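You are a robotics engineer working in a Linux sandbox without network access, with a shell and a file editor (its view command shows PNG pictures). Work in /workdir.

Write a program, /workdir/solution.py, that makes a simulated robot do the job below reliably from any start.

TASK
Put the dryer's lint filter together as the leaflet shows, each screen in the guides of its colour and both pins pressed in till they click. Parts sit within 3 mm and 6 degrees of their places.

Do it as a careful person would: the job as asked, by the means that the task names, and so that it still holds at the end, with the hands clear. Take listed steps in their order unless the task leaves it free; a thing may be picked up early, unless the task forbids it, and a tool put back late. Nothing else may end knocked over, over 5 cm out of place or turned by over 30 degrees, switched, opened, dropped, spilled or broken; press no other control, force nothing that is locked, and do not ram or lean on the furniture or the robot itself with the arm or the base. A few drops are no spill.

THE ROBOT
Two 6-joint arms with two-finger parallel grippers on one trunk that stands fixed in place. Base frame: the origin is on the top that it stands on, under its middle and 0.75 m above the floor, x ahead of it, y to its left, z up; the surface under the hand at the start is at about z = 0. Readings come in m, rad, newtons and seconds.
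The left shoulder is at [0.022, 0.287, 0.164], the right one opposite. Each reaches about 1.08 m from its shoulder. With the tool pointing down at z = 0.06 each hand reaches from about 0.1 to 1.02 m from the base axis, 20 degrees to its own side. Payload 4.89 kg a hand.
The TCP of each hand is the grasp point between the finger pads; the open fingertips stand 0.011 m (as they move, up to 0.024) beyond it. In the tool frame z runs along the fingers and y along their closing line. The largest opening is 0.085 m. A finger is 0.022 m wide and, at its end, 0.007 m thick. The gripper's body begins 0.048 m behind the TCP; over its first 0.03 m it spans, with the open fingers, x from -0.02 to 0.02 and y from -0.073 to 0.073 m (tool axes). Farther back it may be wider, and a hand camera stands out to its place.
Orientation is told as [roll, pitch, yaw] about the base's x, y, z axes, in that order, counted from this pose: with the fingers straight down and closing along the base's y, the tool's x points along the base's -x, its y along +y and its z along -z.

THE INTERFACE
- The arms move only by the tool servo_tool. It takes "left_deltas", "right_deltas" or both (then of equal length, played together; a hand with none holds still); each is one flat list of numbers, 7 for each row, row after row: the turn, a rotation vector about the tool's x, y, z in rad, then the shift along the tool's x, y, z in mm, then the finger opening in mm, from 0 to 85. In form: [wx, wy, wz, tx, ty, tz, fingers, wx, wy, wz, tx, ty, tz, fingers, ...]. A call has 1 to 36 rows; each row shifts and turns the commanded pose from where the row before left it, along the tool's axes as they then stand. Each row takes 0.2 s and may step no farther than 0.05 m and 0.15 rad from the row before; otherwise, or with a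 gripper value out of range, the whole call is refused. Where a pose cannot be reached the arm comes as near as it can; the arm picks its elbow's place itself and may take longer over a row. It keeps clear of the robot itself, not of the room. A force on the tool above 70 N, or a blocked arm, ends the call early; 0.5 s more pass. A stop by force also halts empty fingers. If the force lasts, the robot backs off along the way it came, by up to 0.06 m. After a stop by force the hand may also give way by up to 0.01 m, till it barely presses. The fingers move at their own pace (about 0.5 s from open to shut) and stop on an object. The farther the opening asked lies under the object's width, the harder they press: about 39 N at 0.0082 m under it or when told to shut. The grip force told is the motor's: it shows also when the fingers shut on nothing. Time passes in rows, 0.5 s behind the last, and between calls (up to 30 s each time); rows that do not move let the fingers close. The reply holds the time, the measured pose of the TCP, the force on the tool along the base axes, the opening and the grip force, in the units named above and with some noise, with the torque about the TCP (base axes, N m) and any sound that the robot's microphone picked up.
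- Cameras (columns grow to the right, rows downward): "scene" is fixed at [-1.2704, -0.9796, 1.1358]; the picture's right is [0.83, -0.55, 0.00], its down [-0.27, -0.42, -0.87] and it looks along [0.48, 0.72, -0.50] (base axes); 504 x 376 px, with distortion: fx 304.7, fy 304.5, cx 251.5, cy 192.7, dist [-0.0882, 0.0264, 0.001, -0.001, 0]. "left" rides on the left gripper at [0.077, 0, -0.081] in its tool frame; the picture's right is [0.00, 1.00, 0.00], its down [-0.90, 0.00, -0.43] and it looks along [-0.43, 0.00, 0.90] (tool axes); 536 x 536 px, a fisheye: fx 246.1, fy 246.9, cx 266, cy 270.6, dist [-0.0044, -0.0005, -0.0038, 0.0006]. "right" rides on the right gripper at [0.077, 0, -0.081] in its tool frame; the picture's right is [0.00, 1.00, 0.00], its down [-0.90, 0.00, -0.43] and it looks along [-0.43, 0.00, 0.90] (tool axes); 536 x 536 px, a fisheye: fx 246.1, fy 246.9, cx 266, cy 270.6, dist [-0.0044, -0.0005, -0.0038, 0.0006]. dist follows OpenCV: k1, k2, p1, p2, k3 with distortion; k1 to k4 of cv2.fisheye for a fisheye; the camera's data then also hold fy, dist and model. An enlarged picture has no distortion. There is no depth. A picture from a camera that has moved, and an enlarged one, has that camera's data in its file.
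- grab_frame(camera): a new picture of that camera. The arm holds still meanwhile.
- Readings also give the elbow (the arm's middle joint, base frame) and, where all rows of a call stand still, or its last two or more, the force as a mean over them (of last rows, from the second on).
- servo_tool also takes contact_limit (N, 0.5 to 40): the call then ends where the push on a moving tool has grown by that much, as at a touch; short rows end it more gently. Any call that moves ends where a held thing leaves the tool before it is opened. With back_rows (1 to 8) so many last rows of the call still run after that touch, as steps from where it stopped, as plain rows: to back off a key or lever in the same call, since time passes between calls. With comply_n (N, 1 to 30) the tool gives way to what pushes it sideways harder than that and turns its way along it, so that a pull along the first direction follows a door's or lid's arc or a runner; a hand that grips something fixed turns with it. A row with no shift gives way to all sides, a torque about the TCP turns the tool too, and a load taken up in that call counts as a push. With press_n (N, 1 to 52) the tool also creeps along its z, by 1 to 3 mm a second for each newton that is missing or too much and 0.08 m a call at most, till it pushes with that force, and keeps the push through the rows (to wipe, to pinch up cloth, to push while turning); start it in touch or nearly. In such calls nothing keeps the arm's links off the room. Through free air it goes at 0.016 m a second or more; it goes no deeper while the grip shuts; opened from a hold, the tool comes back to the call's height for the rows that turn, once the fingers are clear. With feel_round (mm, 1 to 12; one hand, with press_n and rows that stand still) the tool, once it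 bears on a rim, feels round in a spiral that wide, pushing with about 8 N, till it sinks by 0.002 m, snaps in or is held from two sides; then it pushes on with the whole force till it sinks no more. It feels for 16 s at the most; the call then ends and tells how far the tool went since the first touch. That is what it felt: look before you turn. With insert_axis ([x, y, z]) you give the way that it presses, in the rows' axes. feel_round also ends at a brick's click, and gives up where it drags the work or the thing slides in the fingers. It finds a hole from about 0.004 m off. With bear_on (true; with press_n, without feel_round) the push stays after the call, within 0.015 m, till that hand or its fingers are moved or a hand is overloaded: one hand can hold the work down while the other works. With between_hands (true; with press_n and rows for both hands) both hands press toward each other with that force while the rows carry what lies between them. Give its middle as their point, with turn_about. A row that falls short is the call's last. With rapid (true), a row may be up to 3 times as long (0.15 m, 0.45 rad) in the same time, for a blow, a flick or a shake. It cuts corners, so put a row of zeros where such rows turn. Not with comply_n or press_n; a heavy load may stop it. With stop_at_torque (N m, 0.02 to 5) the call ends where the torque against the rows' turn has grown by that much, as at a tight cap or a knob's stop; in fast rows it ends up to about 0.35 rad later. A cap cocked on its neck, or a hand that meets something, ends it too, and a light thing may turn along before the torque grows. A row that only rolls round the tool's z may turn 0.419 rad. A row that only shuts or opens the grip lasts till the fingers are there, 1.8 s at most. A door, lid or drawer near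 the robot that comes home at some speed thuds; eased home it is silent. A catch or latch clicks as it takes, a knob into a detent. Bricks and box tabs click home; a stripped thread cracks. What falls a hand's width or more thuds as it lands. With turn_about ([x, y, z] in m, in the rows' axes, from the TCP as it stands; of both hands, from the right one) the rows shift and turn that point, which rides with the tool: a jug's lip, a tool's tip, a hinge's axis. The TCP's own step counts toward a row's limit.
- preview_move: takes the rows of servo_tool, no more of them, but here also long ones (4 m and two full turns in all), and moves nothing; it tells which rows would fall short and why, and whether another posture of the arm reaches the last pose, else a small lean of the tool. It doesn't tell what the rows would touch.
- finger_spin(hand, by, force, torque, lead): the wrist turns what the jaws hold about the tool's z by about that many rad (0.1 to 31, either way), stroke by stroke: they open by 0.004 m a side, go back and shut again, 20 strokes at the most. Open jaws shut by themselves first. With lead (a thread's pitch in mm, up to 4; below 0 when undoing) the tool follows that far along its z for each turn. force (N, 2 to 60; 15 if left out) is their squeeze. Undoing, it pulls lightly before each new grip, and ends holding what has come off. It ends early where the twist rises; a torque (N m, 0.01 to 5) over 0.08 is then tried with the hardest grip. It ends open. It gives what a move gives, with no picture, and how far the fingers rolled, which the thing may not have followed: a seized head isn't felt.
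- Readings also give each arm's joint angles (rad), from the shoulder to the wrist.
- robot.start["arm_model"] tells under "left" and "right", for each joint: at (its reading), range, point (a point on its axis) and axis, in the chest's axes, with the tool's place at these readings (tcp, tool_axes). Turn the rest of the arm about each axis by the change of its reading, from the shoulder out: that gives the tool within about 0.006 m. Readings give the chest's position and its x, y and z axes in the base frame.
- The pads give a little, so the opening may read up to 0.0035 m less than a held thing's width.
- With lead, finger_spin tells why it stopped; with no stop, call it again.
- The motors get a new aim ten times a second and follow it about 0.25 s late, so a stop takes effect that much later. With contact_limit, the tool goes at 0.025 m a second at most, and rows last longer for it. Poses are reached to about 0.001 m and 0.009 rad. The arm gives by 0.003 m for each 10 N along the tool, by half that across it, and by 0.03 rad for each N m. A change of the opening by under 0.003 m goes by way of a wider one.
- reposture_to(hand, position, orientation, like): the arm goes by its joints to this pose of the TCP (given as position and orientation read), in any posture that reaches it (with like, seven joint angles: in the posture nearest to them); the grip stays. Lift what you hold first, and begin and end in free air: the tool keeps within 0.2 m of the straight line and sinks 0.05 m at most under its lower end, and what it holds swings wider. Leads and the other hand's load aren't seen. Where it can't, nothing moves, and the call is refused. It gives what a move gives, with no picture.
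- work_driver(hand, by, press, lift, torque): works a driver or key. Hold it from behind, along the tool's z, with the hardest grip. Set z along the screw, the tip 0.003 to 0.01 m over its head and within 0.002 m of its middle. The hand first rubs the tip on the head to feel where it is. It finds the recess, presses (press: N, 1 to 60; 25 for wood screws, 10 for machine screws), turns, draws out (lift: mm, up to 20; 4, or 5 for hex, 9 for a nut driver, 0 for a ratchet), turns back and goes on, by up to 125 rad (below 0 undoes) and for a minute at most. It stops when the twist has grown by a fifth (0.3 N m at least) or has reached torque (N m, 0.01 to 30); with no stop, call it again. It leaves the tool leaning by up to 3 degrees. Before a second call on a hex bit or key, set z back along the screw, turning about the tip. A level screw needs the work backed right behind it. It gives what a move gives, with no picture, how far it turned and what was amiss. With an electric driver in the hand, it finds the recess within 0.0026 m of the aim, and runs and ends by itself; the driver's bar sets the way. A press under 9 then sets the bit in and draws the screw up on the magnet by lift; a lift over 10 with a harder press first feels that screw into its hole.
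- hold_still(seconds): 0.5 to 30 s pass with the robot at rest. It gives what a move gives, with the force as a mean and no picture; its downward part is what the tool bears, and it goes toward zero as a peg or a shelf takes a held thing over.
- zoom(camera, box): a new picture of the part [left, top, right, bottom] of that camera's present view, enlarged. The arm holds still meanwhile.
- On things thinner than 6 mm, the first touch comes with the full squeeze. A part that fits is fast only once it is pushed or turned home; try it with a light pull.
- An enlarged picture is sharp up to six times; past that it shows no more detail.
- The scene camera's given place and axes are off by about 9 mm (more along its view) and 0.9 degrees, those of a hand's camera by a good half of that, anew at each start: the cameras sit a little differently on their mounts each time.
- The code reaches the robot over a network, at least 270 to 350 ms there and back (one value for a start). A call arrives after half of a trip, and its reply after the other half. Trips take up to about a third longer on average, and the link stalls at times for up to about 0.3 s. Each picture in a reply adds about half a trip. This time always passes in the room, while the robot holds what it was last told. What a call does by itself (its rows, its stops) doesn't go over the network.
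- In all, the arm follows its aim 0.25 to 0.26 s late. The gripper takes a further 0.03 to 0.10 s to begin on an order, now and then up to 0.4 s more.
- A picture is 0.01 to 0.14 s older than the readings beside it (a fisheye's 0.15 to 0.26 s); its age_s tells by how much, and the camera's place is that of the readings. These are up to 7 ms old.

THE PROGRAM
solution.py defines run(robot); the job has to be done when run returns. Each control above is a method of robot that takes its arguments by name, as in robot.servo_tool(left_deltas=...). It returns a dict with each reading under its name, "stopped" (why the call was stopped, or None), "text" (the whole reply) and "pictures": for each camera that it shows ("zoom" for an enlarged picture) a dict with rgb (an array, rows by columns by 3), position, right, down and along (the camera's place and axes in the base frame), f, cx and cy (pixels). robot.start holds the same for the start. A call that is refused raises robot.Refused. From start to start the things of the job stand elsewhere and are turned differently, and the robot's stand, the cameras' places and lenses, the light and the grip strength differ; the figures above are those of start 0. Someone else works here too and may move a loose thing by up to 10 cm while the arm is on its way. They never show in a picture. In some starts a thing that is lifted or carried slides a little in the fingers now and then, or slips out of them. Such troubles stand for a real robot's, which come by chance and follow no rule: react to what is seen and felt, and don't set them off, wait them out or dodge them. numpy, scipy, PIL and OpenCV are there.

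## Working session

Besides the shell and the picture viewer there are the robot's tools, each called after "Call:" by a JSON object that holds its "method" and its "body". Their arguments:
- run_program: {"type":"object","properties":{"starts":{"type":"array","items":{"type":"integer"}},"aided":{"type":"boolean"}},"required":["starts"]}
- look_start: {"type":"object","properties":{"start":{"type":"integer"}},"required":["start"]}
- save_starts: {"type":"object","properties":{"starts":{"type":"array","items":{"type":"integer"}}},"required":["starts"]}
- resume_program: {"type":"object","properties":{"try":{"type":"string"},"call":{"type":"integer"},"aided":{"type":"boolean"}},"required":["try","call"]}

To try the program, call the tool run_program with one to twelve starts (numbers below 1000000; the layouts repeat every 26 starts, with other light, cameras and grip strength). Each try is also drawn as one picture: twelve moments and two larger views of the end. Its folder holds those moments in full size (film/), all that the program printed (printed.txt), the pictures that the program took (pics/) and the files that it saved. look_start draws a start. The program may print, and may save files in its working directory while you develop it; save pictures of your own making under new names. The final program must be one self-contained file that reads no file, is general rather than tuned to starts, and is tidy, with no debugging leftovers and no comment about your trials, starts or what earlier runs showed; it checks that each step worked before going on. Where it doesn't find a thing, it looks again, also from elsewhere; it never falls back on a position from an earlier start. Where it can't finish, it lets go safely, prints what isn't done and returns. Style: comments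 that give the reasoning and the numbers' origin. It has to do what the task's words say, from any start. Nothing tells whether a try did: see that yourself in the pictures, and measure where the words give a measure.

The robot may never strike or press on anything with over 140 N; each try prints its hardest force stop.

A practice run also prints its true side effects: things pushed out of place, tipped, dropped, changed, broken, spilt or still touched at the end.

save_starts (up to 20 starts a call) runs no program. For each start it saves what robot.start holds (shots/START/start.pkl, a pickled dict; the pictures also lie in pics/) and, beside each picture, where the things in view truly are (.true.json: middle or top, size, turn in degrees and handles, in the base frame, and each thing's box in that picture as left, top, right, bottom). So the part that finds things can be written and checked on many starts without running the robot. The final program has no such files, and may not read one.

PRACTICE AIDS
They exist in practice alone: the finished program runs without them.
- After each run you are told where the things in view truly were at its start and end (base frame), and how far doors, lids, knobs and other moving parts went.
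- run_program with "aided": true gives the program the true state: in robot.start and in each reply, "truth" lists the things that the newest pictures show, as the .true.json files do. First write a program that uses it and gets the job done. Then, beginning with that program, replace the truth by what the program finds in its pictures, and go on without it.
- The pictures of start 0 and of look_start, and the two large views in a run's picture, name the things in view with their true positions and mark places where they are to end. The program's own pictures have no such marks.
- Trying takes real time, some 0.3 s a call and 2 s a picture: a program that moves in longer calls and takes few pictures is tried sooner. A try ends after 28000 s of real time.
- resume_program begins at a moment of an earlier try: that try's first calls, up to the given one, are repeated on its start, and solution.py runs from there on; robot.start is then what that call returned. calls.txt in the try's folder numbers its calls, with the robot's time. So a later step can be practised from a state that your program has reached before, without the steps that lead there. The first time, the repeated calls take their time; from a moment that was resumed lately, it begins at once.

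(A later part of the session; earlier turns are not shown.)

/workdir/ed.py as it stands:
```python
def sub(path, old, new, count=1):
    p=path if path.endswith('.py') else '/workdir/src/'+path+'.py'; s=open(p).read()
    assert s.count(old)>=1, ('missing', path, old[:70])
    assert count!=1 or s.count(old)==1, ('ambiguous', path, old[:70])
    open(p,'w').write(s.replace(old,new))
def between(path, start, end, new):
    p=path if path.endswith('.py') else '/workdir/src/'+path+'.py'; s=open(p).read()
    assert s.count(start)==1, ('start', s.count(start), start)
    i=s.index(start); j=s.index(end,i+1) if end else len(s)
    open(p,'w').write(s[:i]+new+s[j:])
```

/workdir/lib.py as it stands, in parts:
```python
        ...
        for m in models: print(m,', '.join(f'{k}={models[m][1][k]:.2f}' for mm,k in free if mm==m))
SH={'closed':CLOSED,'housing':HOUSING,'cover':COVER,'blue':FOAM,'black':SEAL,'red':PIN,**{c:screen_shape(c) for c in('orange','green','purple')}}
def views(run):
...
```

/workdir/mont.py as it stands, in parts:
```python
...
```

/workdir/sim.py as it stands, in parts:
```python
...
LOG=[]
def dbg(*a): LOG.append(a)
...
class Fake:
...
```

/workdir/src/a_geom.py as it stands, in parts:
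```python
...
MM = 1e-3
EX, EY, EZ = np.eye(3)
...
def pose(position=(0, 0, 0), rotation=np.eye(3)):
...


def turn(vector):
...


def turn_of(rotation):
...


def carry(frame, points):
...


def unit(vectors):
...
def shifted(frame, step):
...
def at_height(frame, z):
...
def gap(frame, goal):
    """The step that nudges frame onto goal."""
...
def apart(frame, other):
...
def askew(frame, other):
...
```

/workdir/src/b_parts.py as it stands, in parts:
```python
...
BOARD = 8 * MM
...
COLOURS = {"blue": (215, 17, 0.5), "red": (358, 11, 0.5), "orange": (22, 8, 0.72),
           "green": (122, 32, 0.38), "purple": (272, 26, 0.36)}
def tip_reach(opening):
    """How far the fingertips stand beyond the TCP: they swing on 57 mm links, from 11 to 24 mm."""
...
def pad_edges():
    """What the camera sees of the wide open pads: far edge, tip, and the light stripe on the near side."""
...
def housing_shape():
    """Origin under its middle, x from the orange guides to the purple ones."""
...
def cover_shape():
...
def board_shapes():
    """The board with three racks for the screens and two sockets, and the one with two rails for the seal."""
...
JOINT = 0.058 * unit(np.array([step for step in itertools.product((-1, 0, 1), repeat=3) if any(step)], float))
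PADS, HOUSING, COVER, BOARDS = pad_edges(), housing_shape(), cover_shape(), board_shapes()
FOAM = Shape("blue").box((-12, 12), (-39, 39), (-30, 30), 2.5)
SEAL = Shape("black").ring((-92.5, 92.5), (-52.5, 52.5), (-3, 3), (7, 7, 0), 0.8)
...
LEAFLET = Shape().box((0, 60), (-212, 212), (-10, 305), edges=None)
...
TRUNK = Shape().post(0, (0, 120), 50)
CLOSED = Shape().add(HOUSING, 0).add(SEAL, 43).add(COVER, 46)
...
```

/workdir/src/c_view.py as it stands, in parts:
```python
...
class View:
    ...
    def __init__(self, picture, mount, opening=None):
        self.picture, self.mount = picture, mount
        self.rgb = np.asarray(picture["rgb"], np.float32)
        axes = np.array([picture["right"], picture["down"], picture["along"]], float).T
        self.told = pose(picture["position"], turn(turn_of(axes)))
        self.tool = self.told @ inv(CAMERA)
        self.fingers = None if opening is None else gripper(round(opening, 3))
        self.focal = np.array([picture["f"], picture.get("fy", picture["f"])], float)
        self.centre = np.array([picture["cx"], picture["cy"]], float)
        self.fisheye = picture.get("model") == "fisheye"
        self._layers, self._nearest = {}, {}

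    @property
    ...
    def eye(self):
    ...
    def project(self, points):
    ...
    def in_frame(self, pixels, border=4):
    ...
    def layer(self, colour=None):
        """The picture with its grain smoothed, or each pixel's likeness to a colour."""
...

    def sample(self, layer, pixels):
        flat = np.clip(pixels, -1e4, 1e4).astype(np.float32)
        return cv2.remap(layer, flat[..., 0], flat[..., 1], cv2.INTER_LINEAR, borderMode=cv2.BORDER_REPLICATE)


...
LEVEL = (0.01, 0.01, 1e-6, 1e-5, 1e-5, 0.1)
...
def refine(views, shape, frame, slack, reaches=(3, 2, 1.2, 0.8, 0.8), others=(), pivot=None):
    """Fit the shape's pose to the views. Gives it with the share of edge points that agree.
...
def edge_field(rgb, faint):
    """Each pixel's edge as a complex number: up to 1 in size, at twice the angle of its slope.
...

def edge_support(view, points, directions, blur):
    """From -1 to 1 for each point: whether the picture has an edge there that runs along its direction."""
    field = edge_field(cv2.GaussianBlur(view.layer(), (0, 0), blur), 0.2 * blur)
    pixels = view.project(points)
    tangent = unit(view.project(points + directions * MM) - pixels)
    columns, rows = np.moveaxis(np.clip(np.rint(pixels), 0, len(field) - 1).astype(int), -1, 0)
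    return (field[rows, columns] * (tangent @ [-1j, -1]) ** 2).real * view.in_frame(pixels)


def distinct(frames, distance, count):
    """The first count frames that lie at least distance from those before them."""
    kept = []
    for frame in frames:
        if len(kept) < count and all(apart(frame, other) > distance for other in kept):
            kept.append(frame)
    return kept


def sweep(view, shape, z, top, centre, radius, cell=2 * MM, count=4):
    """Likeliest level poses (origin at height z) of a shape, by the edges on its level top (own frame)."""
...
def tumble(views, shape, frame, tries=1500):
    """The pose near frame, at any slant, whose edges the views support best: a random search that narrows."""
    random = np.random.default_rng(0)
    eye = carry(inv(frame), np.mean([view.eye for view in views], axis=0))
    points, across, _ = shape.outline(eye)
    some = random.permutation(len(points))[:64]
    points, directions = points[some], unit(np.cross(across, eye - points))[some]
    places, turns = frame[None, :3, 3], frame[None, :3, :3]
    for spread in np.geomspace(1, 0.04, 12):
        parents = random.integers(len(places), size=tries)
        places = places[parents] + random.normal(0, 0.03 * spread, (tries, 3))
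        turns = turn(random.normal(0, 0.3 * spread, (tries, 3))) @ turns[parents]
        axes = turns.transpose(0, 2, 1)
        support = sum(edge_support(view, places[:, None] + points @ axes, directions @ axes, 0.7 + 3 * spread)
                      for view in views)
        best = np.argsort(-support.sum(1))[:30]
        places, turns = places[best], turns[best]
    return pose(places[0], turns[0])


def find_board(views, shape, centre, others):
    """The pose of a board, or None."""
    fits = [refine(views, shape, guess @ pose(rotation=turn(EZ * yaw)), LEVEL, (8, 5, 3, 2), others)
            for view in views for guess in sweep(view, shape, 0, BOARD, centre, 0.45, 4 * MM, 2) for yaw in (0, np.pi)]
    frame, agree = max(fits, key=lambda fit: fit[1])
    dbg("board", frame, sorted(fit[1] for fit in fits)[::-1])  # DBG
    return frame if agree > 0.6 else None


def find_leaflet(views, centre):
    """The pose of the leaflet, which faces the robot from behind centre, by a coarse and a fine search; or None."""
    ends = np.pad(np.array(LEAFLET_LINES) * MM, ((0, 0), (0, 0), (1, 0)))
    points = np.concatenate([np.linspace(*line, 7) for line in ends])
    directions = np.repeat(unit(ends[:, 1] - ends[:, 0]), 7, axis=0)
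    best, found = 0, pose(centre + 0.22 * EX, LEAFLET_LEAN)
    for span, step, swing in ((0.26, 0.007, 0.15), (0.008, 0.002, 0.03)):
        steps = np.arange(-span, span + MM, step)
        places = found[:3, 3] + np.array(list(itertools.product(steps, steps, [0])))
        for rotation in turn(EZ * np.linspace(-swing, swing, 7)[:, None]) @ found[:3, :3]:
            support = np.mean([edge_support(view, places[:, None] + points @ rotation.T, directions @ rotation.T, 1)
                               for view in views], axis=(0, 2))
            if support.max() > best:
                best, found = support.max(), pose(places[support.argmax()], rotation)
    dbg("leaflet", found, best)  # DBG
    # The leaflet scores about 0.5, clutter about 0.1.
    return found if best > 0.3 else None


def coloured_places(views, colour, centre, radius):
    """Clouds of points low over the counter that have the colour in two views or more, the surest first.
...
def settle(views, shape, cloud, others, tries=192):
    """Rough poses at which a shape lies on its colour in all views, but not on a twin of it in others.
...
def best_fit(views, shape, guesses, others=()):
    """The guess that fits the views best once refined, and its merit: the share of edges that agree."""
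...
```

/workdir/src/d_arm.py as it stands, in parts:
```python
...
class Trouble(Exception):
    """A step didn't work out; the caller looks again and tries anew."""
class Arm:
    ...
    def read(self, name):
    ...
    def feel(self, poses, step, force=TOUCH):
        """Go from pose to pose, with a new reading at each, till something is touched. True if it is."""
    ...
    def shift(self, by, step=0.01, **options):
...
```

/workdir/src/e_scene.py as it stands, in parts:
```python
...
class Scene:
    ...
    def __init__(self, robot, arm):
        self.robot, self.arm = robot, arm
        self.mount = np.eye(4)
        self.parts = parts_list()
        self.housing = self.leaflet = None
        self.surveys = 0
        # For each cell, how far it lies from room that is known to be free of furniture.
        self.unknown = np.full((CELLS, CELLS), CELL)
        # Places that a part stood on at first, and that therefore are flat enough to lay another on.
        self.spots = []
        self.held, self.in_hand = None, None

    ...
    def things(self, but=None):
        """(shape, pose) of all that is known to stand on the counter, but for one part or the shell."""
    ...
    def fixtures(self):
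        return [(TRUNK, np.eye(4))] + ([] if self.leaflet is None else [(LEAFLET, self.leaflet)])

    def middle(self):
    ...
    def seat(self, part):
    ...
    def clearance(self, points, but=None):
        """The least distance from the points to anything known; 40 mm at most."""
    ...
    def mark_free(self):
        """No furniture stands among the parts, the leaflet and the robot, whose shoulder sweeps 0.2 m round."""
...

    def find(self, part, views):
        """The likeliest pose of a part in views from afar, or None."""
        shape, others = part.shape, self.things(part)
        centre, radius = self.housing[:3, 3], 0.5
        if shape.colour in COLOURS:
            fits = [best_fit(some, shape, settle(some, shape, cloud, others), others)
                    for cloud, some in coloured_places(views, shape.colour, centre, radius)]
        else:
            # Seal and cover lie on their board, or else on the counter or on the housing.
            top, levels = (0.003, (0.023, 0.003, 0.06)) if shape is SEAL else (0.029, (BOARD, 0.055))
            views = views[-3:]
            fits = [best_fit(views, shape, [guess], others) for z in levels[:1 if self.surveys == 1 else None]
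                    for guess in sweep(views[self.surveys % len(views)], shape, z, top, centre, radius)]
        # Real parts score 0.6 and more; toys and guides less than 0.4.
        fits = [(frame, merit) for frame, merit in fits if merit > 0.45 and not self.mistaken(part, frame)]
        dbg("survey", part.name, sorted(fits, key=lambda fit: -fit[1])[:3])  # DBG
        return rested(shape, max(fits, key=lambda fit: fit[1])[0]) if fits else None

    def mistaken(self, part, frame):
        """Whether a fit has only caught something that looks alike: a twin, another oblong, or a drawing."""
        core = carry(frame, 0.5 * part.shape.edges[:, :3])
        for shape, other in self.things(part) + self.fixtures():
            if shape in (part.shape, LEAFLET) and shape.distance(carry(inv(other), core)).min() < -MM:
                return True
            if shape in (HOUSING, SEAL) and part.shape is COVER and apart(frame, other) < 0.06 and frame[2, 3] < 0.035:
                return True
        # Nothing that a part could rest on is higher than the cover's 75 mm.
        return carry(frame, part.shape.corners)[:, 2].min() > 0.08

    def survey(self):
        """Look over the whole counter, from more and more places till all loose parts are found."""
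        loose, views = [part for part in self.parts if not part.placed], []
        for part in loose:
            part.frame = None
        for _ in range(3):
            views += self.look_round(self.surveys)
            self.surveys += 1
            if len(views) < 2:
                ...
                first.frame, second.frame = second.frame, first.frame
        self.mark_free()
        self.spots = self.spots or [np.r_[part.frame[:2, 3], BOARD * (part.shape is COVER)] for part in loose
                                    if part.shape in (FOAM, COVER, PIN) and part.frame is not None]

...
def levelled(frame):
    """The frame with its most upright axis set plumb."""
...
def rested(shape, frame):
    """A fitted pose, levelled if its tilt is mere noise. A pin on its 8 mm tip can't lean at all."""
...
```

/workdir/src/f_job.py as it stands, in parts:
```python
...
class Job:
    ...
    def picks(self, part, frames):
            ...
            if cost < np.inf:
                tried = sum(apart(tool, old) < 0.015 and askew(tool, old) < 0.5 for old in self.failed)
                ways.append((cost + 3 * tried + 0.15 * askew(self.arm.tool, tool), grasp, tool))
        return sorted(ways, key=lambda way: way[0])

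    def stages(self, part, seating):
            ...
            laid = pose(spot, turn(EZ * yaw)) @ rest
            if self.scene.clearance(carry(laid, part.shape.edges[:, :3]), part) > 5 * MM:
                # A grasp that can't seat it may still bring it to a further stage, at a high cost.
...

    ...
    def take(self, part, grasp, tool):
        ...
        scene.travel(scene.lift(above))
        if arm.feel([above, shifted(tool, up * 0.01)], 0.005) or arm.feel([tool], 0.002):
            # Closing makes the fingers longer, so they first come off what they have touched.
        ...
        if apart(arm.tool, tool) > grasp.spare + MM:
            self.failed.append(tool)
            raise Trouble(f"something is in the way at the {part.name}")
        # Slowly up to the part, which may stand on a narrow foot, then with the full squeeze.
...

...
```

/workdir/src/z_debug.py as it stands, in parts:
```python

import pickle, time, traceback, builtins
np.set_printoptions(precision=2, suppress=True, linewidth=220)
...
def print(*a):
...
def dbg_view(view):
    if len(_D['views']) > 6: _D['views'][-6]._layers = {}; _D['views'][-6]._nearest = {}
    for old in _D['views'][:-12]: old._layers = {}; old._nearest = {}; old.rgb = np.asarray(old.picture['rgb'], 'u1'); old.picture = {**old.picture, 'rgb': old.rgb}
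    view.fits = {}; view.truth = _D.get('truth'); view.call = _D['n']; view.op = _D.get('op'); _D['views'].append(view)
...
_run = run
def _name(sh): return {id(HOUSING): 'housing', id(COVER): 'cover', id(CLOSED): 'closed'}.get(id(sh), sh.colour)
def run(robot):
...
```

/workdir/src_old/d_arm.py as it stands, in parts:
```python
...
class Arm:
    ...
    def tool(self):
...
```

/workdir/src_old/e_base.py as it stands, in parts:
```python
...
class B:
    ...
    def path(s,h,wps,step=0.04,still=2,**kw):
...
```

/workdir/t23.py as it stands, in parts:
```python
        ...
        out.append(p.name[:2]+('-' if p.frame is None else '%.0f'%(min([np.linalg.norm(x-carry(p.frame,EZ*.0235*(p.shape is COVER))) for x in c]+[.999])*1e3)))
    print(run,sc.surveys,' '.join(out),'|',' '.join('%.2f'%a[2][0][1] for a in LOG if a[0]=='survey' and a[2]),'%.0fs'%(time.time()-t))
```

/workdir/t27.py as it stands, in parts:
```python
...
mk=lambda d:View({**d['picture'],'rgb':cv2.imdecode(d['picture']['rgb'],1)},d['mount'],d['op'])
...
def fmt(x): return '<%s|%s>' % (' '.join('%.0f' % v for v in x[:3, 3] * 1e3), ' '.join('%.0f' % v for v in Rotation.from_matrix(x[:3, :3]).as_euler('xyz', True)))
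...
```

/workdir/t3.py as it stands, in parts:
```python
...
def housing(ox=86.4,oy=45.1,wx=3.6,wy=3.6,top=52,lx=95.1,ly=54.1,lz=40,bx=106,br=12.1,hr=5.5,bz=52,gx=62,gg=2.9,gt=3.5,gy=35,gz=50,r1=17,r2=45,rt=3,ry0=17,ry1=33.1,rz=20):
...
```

```bash
cd /workdir && for n in cover 'seal frame'; do for f in runs/01[4-9]*/log.txt runs/021*/log.txt; do grep -m1 "survey $n ((" $f | sed -E 's/.*\(\(<[^>]*> ([0-9.]+).*/\1/'; done | sort -n | head -8 | tr '\n' ' '; echo $n; done
cat > /tmp/e.py <<'E'
from ed import *
sub('c_view','''        self._layers, self._nearest = {}, {}
''','''        self._layers, self._nearest, self._fields = {}, {}, {}
''')
between('c_view','def edge_support(','def distinct(','')
sub('c_view','''    def sample(self, layer, pixels):''','''    def support(self, points, directions, blur):
        """From -1 to 1 for each point: whether the picture has an edge there that runs along its direction."""
        if blur not in self._fields:
            self._fields[blur] = edge_field(cv2.GaussianBlur(self.layer(), (0, 0), blur), 0.2 * blur)
        pixels = self.project(points)
        tangent = unit(self.project(points + directions * MM) - pixels)
        columns, rows = np.moveaxis(np.clip(np.rint(pixels), 0, len(self.rgb) - 1).astype(int), -1, 0)
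        return (self._fields[blur][rows, columns] * (tangent @ [-1j, -1]) ** 2).real * self.in_frame(pixels)

    def sample(self, layer, pixels):''')
sub('c_view','''        support = sum(edge_support(view, places[:, None] + points @ axes, directions @ axes, 0.7 + 3 * spread)
                      for view in views)''','''        support = sum(view.support(places[:, None] + points @ axes, directions @ axes, round(0.7 + 3 * spread))
                      for view in views)''')
sub('c_view',"edge_support(view, ","view.support(",2)
sub('c_view',"some = random.permutation(len(points))[:64]","some = random.permutation(len(points))[:48]")
between('c_view','def find_board(','def find_leaflet(','')
e='e_scene'
sub(e,'''        self.housing = self.leaflet = None
''','''        self.housing = self.leaflet = None
        self.boards = {}
''')
sub(e,'''        return [(TRUNK, np.eye(4))] + ([] if self.leaflet is None else [(LEAFLET, self.leaflet)])
''','''        """What else is in the way. The boards count 1.5 mm lower, since the fingers may feel down to them."""
        known = [(TRUNK, np.eye(4)), *((shape, at_height(frame, -1.5 * MM)) for shape, frame in self.boards.items())]
        return known + ([] if self.leaflet is None else [(LEAFLET, self.leaflet)])
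''')
between(e,'    def find(self, part, views):','    def mistaken(','''    def find_boards(self, views, loose):
        """Each board is looked for where it was, and under each part that it holds at first."""
        for shape, homes in HOMES.items():
            guesses = [at_height(levelled(part.frame), 0) @ pose(rotation=turn(EZ * yaw)) @ pose(np.array(home) * -MM)
                       for part in loose if part.frame is not None for home in homes.get(part.name.split()[-1], ())
                       for yaw in (-np.pi / 2, np.pi / 2)]
            guesses = [pose(guess[:3, 3], turn(EZ * np.arctan2(guess[1, 0], guess[0, 0]))) for guess in guesses]
            fits = [refine(views, shape, guess, LEVEL, (6, 4, 3, 2), self.things())
                    for guess in guesses + ([self.boards[shape]] if shape in self.boards else [])]
            frame, agree = max(fits, key=lambda fit: fit[1], default=(None, 0))
            dbg("board", frame, sorted(fit[1] for fit in fits)[:-4:-1])  # DBG
            if agree > 0.65:
                self.boards[shape] = frame

    def sightings(self, part, views):
        """Lists of fits of a part to views from afar; each further list takes longer to make."""
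        shape, others = part.shape, self.things(part)
        centre, radius = self.housing[:3, 3], 0.5
        if shape.colour in COLOURS:
            yield [best_fit(some, shape, settle(some, shape, cloud, others), others)
                   for cloud, some in coloured_places(views, shape.colour, centre, radius)]
            return
        # Seal and cover lie level on their board, unless they were dropped or moved.
        z, top = (0.023, 0.003) if shape is SEAL else (BOARD, 0.029)
        views, found = views[-3:], []
        for view in views:
            found.append(sweep(view, shape, z, top, centre, radius))
            yield [best_fit(views, shape, [guess], others) for guess in found[-1]]
        for guess in distinct(itertools.chain(*zip(*found)), 0.03, 6):
            yield [best_fit(views, shape, [tumble(views, shape, guess)], others)]

    def find(self, part, views):
        """The likeliest pose of a part, or None."""
        # Real parts score 0.6 and more, toys and guides less than 0.4. Without a hue to go by, more of
        # the wrong edges agree: up to 0.5 for the seal, and 0.7 for the cover, which itself scores 0.9.
        least = {SEAL: 0.55, COVER: 0.74}.get(part.shape, 0.45)
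        for fits in self.sightings(part, views):
            fits = [(frame, merit) for frame, merit in fits if merit > least and not self.mistaken(part, frame)]
            if fits:
                dbg("survey", part.name, sorted(fits, key=lambda fit: -fit[1])[:3])  # DBG
                return rested(part.shape, max(fits, key=lambda fit: fit[1])[0])
        dbg("survey", part.name, [])  # DBG
        return None

''')
sub(e,'''        self.mark_free()
        self.spots''','''        if views:
            self.find_boards(views[-3:], loose)
        self.mark_free()
        self.spots''')
sub('b_parts',"PADS, HOUSING, COVER, BOARDS = pad_edges(), housing_shape(), cover_shape(), board_shapes()",'''PADS, HOUSING, COVER, (RACKS, RAILS) = pad_edges(), housing_shape(), cover_shape(), board_shapes()
# Where the boards hold their parts, each of which lies with its x across the board.
HOMES = {RACKS: {"screen": [(55, y, 0) for y in (-55, 0, 55)]}, RAILS: {"frame": [(-65, 0, 0)], "cover": [(65, 0, 0)]}}''')
f='f_job'
sub(f,'''                tried = sum(apart(tool, old) < 0.015 and askew(tool, old) < 0.5 for old in self.failed)
                ways.append((cost + 3 * tried + 0.15''','''                # A failure counts against all that puts the fingers there, and once more against that very pose.
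                tried = sum(1 + (askew(tool, old) < 0.5) for old in self.failed
                            if apart(tool, old) < 0.02 and abs(tool[:3, 1] @ old[:3, 1]) > 0.9)
                ways.append((cost + 2 * tried + 0.15''')
sub(f,"if self.scene.clearance(carry(laid, part.shape.edges[:, :3]), part) > 5 * MM:","if self.scene.clearance(carry(laid, part.shape.edges[:, :3]) + EZ * 5 * MM, part) > 5 * MM:")
between(f,"        if arm.feel([above, shifted(tool","            self.failed.append(tool)\n            raise Trouble(f\"something",'''        # On a thin part that lies flat every millimetre counts, so the fingers go on till they touch.
        deepest = shifted(tool, up * -0.005) if grasp.spare < 2 * MM else tool
        if arm.feel([above, shifted(tool, up * 0.01)], 0.005) or arm.feel([deepest], 0.0015):
            # Closing makes the fingers longer, so they first come off what they have touched.
            arm.shift(up * (tip_reach(grasp.width) - tip_reach(grasp.wide)))
        if gap(tool, arm.tool)[:3] @ up > grasp.spare + MM:
''')
sub('z_debug',"old._layers = {}; old._nearest = {};","old._layers = {}; old._nearest = {}; old._fields = {};")
sub('z_debug',"id(CLOSED): 'closed'}","id(CLOSED): 'closed', id(RACKS): 'racks', id(RAILS): 'rails'}")
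sub('z_debug',"import pickle, time, traceback, builtins","import pickle, time, traceback, builtins, warnings\nwarnings.filterwarnings('ignore', 'Gimbal')")
sub('lib.py',"SH={'closed':CLOSED,","SH={'racks':RACKS,'rails':RAILS,'closed':CLOSED,")
sub('t23.py',"'%.0fs'%(time.time()-t))","'|',*[(a[1][:2,3]*1e3).round().astype(int).tolist()+[round(np.degrees(turn_of(a[1])[2])),'%.2f %.2f'%tuple(a[2][:3:2])] for a in LOG if a[0]=='board'],'%.0fs'%(time.time()-t))")
E
python3 -c "import sys; sys.path.insert(0,'.'); exec(open('/tmp/e.py').read())"; cat > t28.py <<'E'
from t27 import *
for run,first,n in (('021_start28',108,5),('021_start28',111,5),('021_start44',92,5),('021_start44',97,5),('021_start58',114,6),('021_start58',119,6),('021_start58',122,6),('021_start39',104,6),('021_start39',109,6),('021_start44',119,6)):
    D=lib.views(run); sc=Job(Fake()).scene
    sc.housing=[d['fits']['housing'][0] for d in D[:first] if 'housing' in d['fits']][-1]; V=[mk(D[i]) for i in range(first,first+3)]; assert all(v.fisheye for v in V)
    for q in sc.parts[:n]: q.frame,q.placed=sc.seat(q),True
    p=sc.parts[n]; t=time.time(); sc.find(p,V)
    print(run,first,' '.join(fmt(f)+'%.2f'%a for f,a in LOG[-1][2]),'%.0fs'%(time.time()-t))
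E
python3 t28.py > /tmp/o28 & python3 t23.py runs/021_start{28,52,58,61} runs/019_start{20,23,25,37,76}; wait; cat /tmp/o28
```

```text
0.788 0.817 0.823 0.829 0.831 0.834 0.838 0.841 cover
0.656 0.71 0.714 0.717 0.719 0.722 0.723 0.723 seal frame
021_start28 1 fo2 fo1 or1 gr2 pu2 se3 co3 pi3 pi1 | 1.00 0.95 0.78 0.69 0.71 0.72 0.89 0.99 0.99 | [310, 252, -1, '0.84 0.84'] [308, -266, -5, '0.87 0.57'] 30s
021_start52 1 fo2 fo2 or2 gr2 pu2 se1 co2 pi1 pi2 | 0.98 0.89 0.81 0.72 0.83 0.72 0.88 1.00 0.99 | [309, 254, 0, '0.87 0.86'] [324, -254, 0, '0.90 0.62'] 28s
021_start58 1 fo1 fo1 or2 gr2 pu2 se1 co2 pi1 pi1 | 0.99 0.94 0.76 0.73 0.83 0.74 0.90 0.99 0.98 | [309, 254, -1, '0.89 0.87'] [324, -254, 0, '0.93 0.58'] 28s
021_start61 1 fo4 fo3 or3 gr3 pu3 se2 co3 pi3 pi3 | 0.99 0.94 0.79 0.71 0.78 0.71 0.87 1.00 0.99 | [308, 204, 0, '0.89 0.87'] [310, -320, -4, '0.93 0.59'] 26s
019_start20 1 fo2 fo2 or2 gr1 pu2 se2 co3 pi2 pi1 | 0.99 0.99 0.68 0.65 0.73 0.72 0.85 0.99 0.93 | [309, 253, 0, '0.80 0.78'] [323, -254, 0, '0.86 0.52'] 28s
019_start23 1 fo1 fo0 or1 gr2 pu2 se2 co2 pi1 pi3 | 1.00 1.00 0.69 0.60 0.69 0.73 0.85 0.99 0.94 | [330, 275, -5, '0.88 0.87'] [310, -262, 4, '0.86 0.54'] 23s
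019_start25 1 fo2 fo2 or2 gr1 pu2 se2 co2 pi1 pi1 | 1.00 1.00 0.75 0.68 0.63 0.74 0.89 0.99 0.99 | [326, 267, -9, '0.90 0.88'] [321, -255, 1, '0.85 0.62'] 27s
019_start37 1 fo0 fo1 or1 gr2 pu2 se2 co1 pi2 pi1 | 1.00 1.00 0.76 0.61 0.69 0.73 0.83 0.99 0.99 | [325, 271, -7, '0.86 0.85'] [326, -254, 0, '0.86 0.59'] 24s
019_start76 3 fo3 fo2 or2 gr1 pu2 se1 co3 pi266 pi1 | 0.99 0.77 0.63 0.74 0.75 0.85 0.99 0.65 0.98 | [309, -146, -1, '0.75 0.73'] [325, -654, 0, '0.91 0.53'] 34s
021_start28 108 <231 -94 59|-22 -17 131>0.64 15s
021_start28 111 <231 -95 56|-22 -17 131>0.60 16s
021_start44 92 <248 -45 46|5 -26 18>0.70 12s
021_start44 97 <253 -41 37|2 -17 21>0.56 4s
021_start58 114  20s
021_start58 119  16s
021_start58 122 <246 5 36|-47 0 103>0.83 10s
021_start39 104 <301 -197 33|4 -7 89>0.81 15s
021_start39 109 <302 -197 34|4 -7 89>0.86 16s
021_start44 119 <343 -223 15|5 0 94>0.87 3s
```

```bash
cd /workdir && ./build.sh && wc -l src/* && cat src/a_geom.py src/b_parts.py
```

```text
1856 solution.py
  190 src/a_geom.py
  199 src/b_parts.py
  410 src/c_view.py
  187 src/d_arm.py
  341 src/e_scene.py
  432 src/f_job.py
   97 src/z_debug.py
 1856 total
import contextlib
import functools
import itertools
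import re

import cv2
import numpy as np
from numpy.linalg import inv
from scipy import ndimage
from scipy.spatial import ConvexHull
from scipy.spatial.transform import Rotation

MM = 1e-3
EX, EY, EZ = np.eye(3)


# ---------------------------------------------------------------- poses (4 x 4, metres)

def pose(position=(0, 0, 0), rotation=np.eye(3)):
    out = np.eye(4)
    out[:3, :3], out[:3, 3] = rotation, position
    return out


def turn(vector):
    return Rotation.from_rotvec(np.array(vector, float)).as_matrix()


def turn_of(rotation):
    return Rotation.from_matrix(np.array(rotation[:3, :3])).as_rotvec()


def carry(frame, points):
    return points @ frame[:3, :3].T + frame[:3, 3]


def unit(vectors):
    return vectors / (np.linalg.norm(vectors, axis=-1, keepdims=True) + 1e-12)


def shifted(frame, step):
    return pose(frame[:3, 3] + step, frame[:3, :3])


def at_height(frame, z):
    return shifted(frame, EZ * (z - frame[2, 3]))


def nudged(frame, step):
    """The frame shifted by step[:3] and turned about its own origin by step[3:] (outer axes)."""
    return pose(frame[:3, 3] + step[:3], turn(step[3:]) @ frame[:3, :3])


def gap(frame, goal):
    """The step that nudges frame onto goal."""
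    return np.r_[goal[:3, 3] - frame[:3, 3], turn_of(goal[:3, :3] @ frame[:3, :3].T)]


def apart(frame, other):
    return np.linalg.norm(frame[:3, 3] - other[:3, 3])


def askew(frame, other):
    return np.linalg.norm(gap(frame, other)[3:])


def wrap(angle):
    return (angle + np.pi) % (2 * np.pi) - np.pi


# ---------------------------------------------------------------- shapes

class Shape:
    """A rigid thing as convex solids (they hide what is behind them) and points on its edges.

    The builders take millimetres. An edge point carries the normals of the two faces that meet
    there and the edge's rounding, so the outline can be worked out for any point of view.
    """

    def __init__(self, colour=None):
        self.colour = colour
        self.solids = []
        self.corners = np.zeros((0, 3))
        self.edges = np.zeros((0, 10))

    def edge(self, point, first, second, rounding=0.0):
        self.edges = np.vstack([self.edges, np.r_[np.asarray(point) * MM, first, second, rounding * MM]])

    def _line(self, start, end, first, second, rounding):
        # A point every 4 mm; the last millimetres are left out because corners are rounded.
        length = np.linalg.norm(end - start)
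        count = max(1, int(length / 4))
        for share in (np.arange(count) + 0.5) / count:
            along = rounding + share * (length - 2 * rounding)
            self.edge(start + (end - start) * along / length, first, second, rounding)

    def _box_edges(self, low, high, rounding, top_only, hole_axis=None):
        for run in range(3):
            a, b = (run + 1) % 3, (run + 2) % 3
            for sign_a, sign_b in itertools.product((-1, 1), repeat=2):
                side = sign_a * np.eye(3)[a] + sign_b * np.eye(3)[b]
                if run == hole_axis or (top_only and side[2] <= 0):
                    continue
                start = np.where(side > 0, high, low)
                end = np.where(np.arange(3) == run, high, start)
                normals = [side * np.eye(3)[k] * (1 if hole_axis in (None, k) else -1) for k in (a, b)]
                self._line(start, end, *normals, rounding)

    def box(self, xs, ys, zs, rounding=0.0, edges="all"):
        low, high = np.sort(np.array([xs, ys, zs], float), axis=1).T
        self.solids.append((np.vstack([np.eye(3), -np.eye(3)]), np.r_[high, -low] * MM))
        self.corners = np.vstack([self.corners, np.array(list(itertools.product(xs, ys, zs))) * MM])
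        if edges:
            self._box_edges(low, high, rounding, edges == "top")
        return self

    def ring(self, xs, ys, zs, bars, rounding=0.0, edges="all"):
        """A box with a window through it; bars is the width left on each axis, 0 on the window's."""
        spans, bars = np.array([xs, ys, zs], float), np.array(bars, float)
        for axis in np.flatnonzero(bars):
            for end, sign in ((0, 1), (1, -1)):
                bar = spans.copy()
                bar[axis] = spans[axis, end], spans[axis, end] + sign * bars[axis]
                self.box(*bar, edges=None)
        low, high = spans.T
        self._box_edges(low, high, rounding, edges == "top")
        self._box_edges(low + bars, high - bars, rounding, edges == "top", int(np.argmin(bars)))
        return self

    def circle(self, x, z, radius, face, rounding=0.0, hole=False):
        for angle in np.linspace(0, 2 * np.pi, max(12, int(3 * radius)), endpoint=False):
            out = turn(EZ * angle) @ EX
            self.edge(np.array([x, 0, z]) + radius * out, face * EZ, -out if hole else out, rounding)
        return self

    def post(self, x, zs, radius, sides=False):
        """An upright cylinder, taken as a prism of 24 faces."""
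        angles = np.linspace(0, 2 * np.pi, 24, endpoint=False)
        outs = np.c_[np.cos(angles), np.sin(angles), np.zeros(24)]
        self.solids.append((np.vstack([outs, EZ, -EZ]), np.r_[radius + outs[:, 0] * x, zs[1], -zs[0]] * MM))
        for z in zs:
            self.corners = np.vstack([self.corners, (outs[::2] * radius + [x, 0, z]) * MM])
        if sides:
            for first, second in zip(outs, np.roll(outs, 1, axis=0)):
                for z in np.arange(zs[0] + 3, zs[1] - 2, 2.0):
                    self.edge(unit(first + second) * radius + [x, 0, z], first, second)
        return self

    def add(self, other, z):
        """Take in another shape with its origin at height z."""
        rise = EZ * z * MM
        self.solids += [(normals, offsets + normals @ rise) for normals, offsets in other.solids]
        self.corners = np.vstack([self.corners, other.corners + rise])
        self.edges = np.vstack([self.edges, other.edges + np.r_[rise, np.zeros(7)]])
        return self

    def extent(self):
        return np.abs(self.corners).max(0)

    def outline(self, eye):
        """Edge points that face the eye: place, direction across the edge, and whether on the silhouette."""
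        point, first, second, rounding = np.split(self.edges, [3, 6, 9], axis=1)
        sight = unit(eye - point)
        facing = np.c_[np.sum(first * sight, 1), np.sum(second * sight, 1)] > 0
        rim = facing[:, 0] != facing[:, 1]
        crease = facing.all(1) & (np.sum(first * second, 1) < 0.5)
        across = unit(np.cross(np.cross(first, second), sight))
        across *= np.sign(np.sum(across * (first + second), 1) + 1e-9)[:, None]
        point = point + rounding * (np.where(rim[:, None], across, unit(first + second)) - first - second)
        keep = rim if self.colour else rim | crease
        return point[keep], across[keep], rim[keep]

    def hides(self, points, eye, margin=0.0):
        """Which points lie behind (or in) the solids grown by margin, seen from the eye."""
        hidden = np.zeros(len(points), bool)
        for normals, offsets in self.solids:
            room = offsets[:, None] + margin - normals @ points.T
            rate = normals @ (eye - points).T
            share = room / np.where(np.abs(rate) < 1e-9, 1e-9, rate)
            enter = np.where(rate <= -1e-9, share, 0).max(0)
            leave = np.where(rate > -1e-9, share, 1).min(0)
            hidden |= np.maximum(enter, 0) < np.minimum(leave, 1)
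        return hidden

    def distance(self, points):
        """How far each point is outside the nearest solid (a lower bound; below 0 inside)."""
        return np.min([(normals @ points.T - offsets[:, None]).max(0) for normals, offsets in self.solids], axis=0)


# ---------------------------------------------------------------- the hand and the parts
# Sizes are in mm. Those of the hand come from the robot's description, those of the parts and of
# the fingers' backs were measured on enlarged pictures.

DOWN = np.diag([-1.0, 1.0, -1.0])
CAMERA = pose([0.0774, 0, -0.0816], turn(EY * -np.radians(25.5)) @ turn(EZ * np.pi / 2))
MAX_OPENING = 0.085
MAX_ROWS = 36
BOARD = 8 * MM
# The force that counts as a touch (N): five times the noise of the readings.
TOUCH = 3.5

# Hue, its spread (degrees) and least saturation. Orange is told from wood by its saturation.
COLOURS = {"blue": (215, 17, 0.5), "red": (358, 11, 0.5), "orange": (22, 8, 0.72),
           "green": (122, 32, 0.38), "purple": (272, 26, 0.36)}


def tip_reach(opening):
    """How far the fingertips stand beyond the TCP: they swing on 57 mm links, from 11 to 24 mm."""
    return np.sqrt(0.0572 ** 2 - (opening / 2 - 0.005) ** 2) - 0.0325


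@functools.cache
def gripper(opening):
    half, tip = opening / 2 / MM, tip_reach(opening) / MM
    shape = Shape().box((-20, 20), (-73, 73), (-78, -48))
    for side in (-1, 1):
        for width, thick, first, last in ((11, 7.5, 0, 38), (7, 12, 7, 18), (7, 16, 18, 38), (19, 32, 38, 72)):
            shape.box((-width, width), (side * half, side * (half + thick)), (tip - last, tip - first))
    return shape


def pad_edges():
    """What the camera sees of the wide open pads: far edge, tip, and the light stripe on the near side."""
    shape = Shape()
    for side in (-1, 1):
        flip, out = np.array([1, side, 1]), side * EY
        for start, end, first, second in (((-10.7, 42.7, -20), (-10.7, 42.7, 5), -EX, -out),
                                          ((-6, 42.7, 11.2), (6, 42.7, 11.2), EZ, -out),
                                          ((10.7, 44.5, -24), (10.7, 44.5, 6), EX, -out),
                                          ((10.7, 49.7, -24), (10.7, 49.7, 2), EX, out),
                                          ((10.7, 45, -26), (10.7, 49.3, -26), EX, -EZ)):
            for point in np.linspace(start, end, 10):
                shape.edge(point * flip, first, second)
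    return shape


def housing_shape():
    """Origin under its middle, x from the orange guides to the purple ones."""
    shape = Shape().ring((-84, 84), (-44, 44), (0, 52), (4, 4, 0), 0.5, "top")
    shape.ring((-94, 94), (-54, 54), (34, 40), (10, 10, 0), 0.5)
    for end in (-1, 1):
        shape.post(106 * end, (0, 46), 12, sides=True)
        shape.circle(106 * end, 46, 12, 1).circle(106 * end, 46, 4.6, 1, hole=True)
        for side in (-1, 1):
            for guide in (-60, 0, 60):
                shape.box((guide + 2.7 * side, guide + 6.6 * side), (34 * end, 41 * end), (7, 52), 0.7, "top")
            for bay in (-30, 30):
                shape.box((bay + 13 * side, bay + 16 * side), (16 * end, 30 * end), (7, 29), 0.7, "top")
    return shape


def cover_shape():
    shape = Shape().box((-89, 89), (-49, 49), (0, 29), 0.5).box((-35, 35), (-7, 7), (29, 47), 2.5, "top")
    for end in (-1, 1):
        shape.post(106 * end, (0, 6), 12).circle(106 * end, 6, 12, 1).circle(106 * end, 6, 5.4, 1, hole=True)
    return shape


def board_shapes():
    """The board with three racks for the screens and two sockets, and the one with two rails for the seal."""
    racks = Shape().box((-110, 110), (-85, 85), (0, 8), 0.5, "top")
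    rails = Shape().box((-125, 125), (-123, 123), (0, 8), 0.5, "top")
    for side, socket in ((-1, -90), (1, -35)):
        racks.post(socket, (0, 34), 12).circle(socket, 34, 12, 1).circle(socket, 34, 5, 1, hole=True)
        rails.box((-122, -8), (56 * side, 64 * side), (0, 20), 0.5, "top")
        for rack in (-55, 0, 55):
            racks.box((35, 75), (rack + 2.7 * side, rack + 10.7 * side), (0, 20), 0.5, "top")
    return racks, rails


def screen_shape(colour):
    shape = Shape(colour).ring((-2, 2), (-39, 39), (-31, 31), (0, 6, 10), 0.7)
    # In the fingers it is seen edge-on, where only its corners tell how it sits: they get more points.
    for x, y, z in itertools.product((-0.9, -0.4, 0.4, 0.9), (-1, 1), (-1, 1)):
        shape.edge((x, 39 * y, 31 * z), y * EY, z * EZ, 0.7)
    return shape


# Points on the hand behind the fingers (its body and the camera), and round a joint of the wrist.
BULK = Shape().box((-34, 34), (-34, 34), (-190, -85)).box((30, 100), (-23, 23), (-112, -70)).edges[::3, :3]
JOINT = 0.058 * unit(np.array([step for step in itertools.product((-1, 0, 1), repeat=3) if any(step)], float))
PADS, HOUSING, COVER, (RACKS, RAILS) = pad_edges(), housing_shape(), cover_shape(), board_shapes()
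# Where the boards hold their parts, each of which lies with its x across the board.
HOMES = {RACKS: {"screen": [(55, y, 0) for y in (-55, 0, 55)]}, RAILS: {"frame": [(-65, 0, 0)], "cover": [(65, 0, 0)]}}
FOAM = Shape("blue").box((-12, 12), (-39, 39), (-30, 30), 2.5)
SEAL = Shape("black").ring((-92.5, 92.5), (-52.5, 52.5), (-3, 3), (7, 7, 0), 0.8)
PIN = (Shape("red").post(0, (-20, 4), 4, sides=True).post(0, (4, 19), 10.5, sides=True)
       .circle(0, -20, 4, -1, 1.5).circle(0, 4, 10.5, -1, 1).circle(0, 19, 10.5, 1, 2))
# The leaflet on its stand: x goes into the print, which leans back by 30 degrees. Its rules and
# borders, as (y, z) of their two ends, serve to find it; the fingers hide its upper part.
LEAFLET = Shape().box((0, 60), (-212, 212), (-10, 305), edges=None)
LEAFLET_LEAN = turn(EY * np.radians(30))
LEAFLET_LINES = ([((y, 10), (y, 190)) for y in (-212, -102, 0, 102, 212)]
                 + [((10 * side, z), (200 * side, z)) for z in (0, 141) for side in (-1, 1)])
# The foot of the robot's trunk. The robot keeps its arm clear of itself, but not what it carries.
TRUNK = Shape().post(0, (0, 120), 50)
CLOSED = Shape().add(HOUSING, 0).add(SEAL, 43).add(COVER, 46)


# ---------------------------------------------------------------- the leaflet

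class Grasp:
    """A way to hold a part: the tool's pose in the part's frame.

    The fingers point along along and close along closing on width, with their tips at tip (mm).
    They still hold if they get spare mm less deep. cost ranks the ways.
    """

    def __init__(self, closing, along, width, tip, spare, cost):
        self.width, self.spare, self.cost = width * MM, spare * MM, cost
        self.tool = pose(np.array(tip) * MM - tip_reach(self.width) * along,
                         np.c_[np.cross(closing, along), closing, along])
        # 8 mm a side covers any error of the pictures; 2.5 mm a side is all the room between the blocks.
        self.wide, self.loose = min(self.width + 16 * MM, MAX_OPENING), self.width + 5 * MM


def grasps(closing, width, tip, leans, spare, cost=0.0, down=-EZ):
    """Grasps with the fingers pointing down the part but for each of leans (degrees), the camera on either side."""
    return [Grasp(way * closing, turn(closing * np.radians(lean)) @ down, width, tip, spare, cost)
            for lean in leans for way in (-1, 1)]


def lying_grasps(width, low, height, spare):
    """Slanted holds on a part that lies on its -x side, so that a quarter turn of the hand stands it up.

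    The lower corner of the pads, 11 mm from their middle, comes down to low (mm) under the part's axis.
    """
    return [grasp for lean in (25, 35, 45, 55, 65)
            for grasp in grasps(EY, width, (11 * np.cos(np.radians(lean)) - low, 0, height), [lean], spare, 3.0)]


class Part:
    """A part and its seat in the housing (mm).

    depth is its way from the first edge that it may meet down to the seat; it is guided well enough
    to be let go from fall above the seat. spins are the turns about its upright that change nothing,
    twins all such turns.
    """

    def __init__(self, name, shape, seat, depth, fall, holds, spins=2, reversible=True):
        self.name, self.shape, self.grasps = name, shape, holds
        self.seat, self.depth, self.fall = pose(np.array(seat) * MM), depth * MM, fall * MM
        self.spins = [pose(rotation=turn(EZ * 2 * np.pi * k / spins)) for k in range(spins)]
        self.twins = self.spins + [spin @ pose(rotation=turn(EX * np.pi)) for spin in self.spins if reversible]
        self.frame = None
        self.placed = False

    def over(self, height):
        """Its pose on the way in, counted from the seat."""
        return pose(EZ * height)

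    def error(self, frame, goal):
        """The step from frame to goal, for the twin of frame that needs the least turn."""
        return min((gap(frame @ twin, goal) for twin in self.twins), key=lambda step: np.linalg.norm(step[3:]))


class Seal(Part):
    def over(self, height):
        """The far bar goes first, 4 degrees down, and is drawn against the rim as it sinks.

        So each short bar in turn has most of the 3 mm of play, where a level frame has half of it.
        """
        bar = pose(EX * 0.089)
        return pose([3 * MM - 0.18 * height, 0, height]) @ bar @ pose(rotation=turn(EY * -0.07)) @ inv(bar)


def parts_list():
    """The parts in the leaflet's order: foam blocks, screens, seal frame, cover, pins."""
    slight, steep = (0, -15, 15), (0, -15, 15, -30, 30, -45, 45)
    # The grasps with down=-EX can't seat a part. They serve to move one that lies awkwardly.
    foam = (grasps(EX, 24, (0, 0, 5), steep, 10) + grasps(EY, 78, (0, 0, 10), steep[:5], 6, 2.0)
            + lying_grasps(78, 9, 9, 7) + grasps(EZ, 60, (-6, 0, 0), steep[:5], 9, down=-EX))
    screen = (grasps(EX, 4, (0, 0, 14), steep, 7) + lying_grasps(78, 1.4, 14, 1.5)
              + grasps(EZ, 62, (-1.4, 0, 0), [0], 1.5, down=-EX))
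    # The seal is held by a short bar, because the blocks leave no room for a finger at the long ones.
    seal = grasps(EX, 7, (89, 0, -4), slight, 3) + grasps(EX, 7, (89, 0, -1), [0], 1, 2.0)
    cover = grasps(EY, 14, (0, 0, 31), [0], 5) + grasps(EY, 14, (0, 0, 34), slight[1:], 3, 1.0)
    pin = (grasps(EY, 21, (0, 0, 5), steep[:5], 5) + lying_grasps(21, 9, 4, 4)
           + grasps(EY, 21, (-2, 0, 10), [30, 45, 65], 4, down=-EX) + grasps(EY, 21, (-6, 0, 11), [0], 4, down=-EX)
           + grasps(EZ, 40, (-6, 0, 0), [0], 4, 1.5, down=-EX))
    return [*(Part("foam block", FOAM, (x, 0, 37), 45, 20, foam) for x in (-30, 30)),
            *(Part(f"{colour} screen", screen_shape(colour), (x, 0, 38), 45, 24, screen)
              for colour, x in (("orange", -60), ("green", 0), ("purple", 60))),
            Seal("seal frame", SEAL, (0, 0, 43), 25, 16, seal),
            Part("cover", COVER, (0, 0, 46), 6, 2.5, cover, reversible=False),
            *(Part("pin", PIN, (x, 0, 48), 24, 14, pin, spins=24, reversible=False) for x in (-106, 106))]
```

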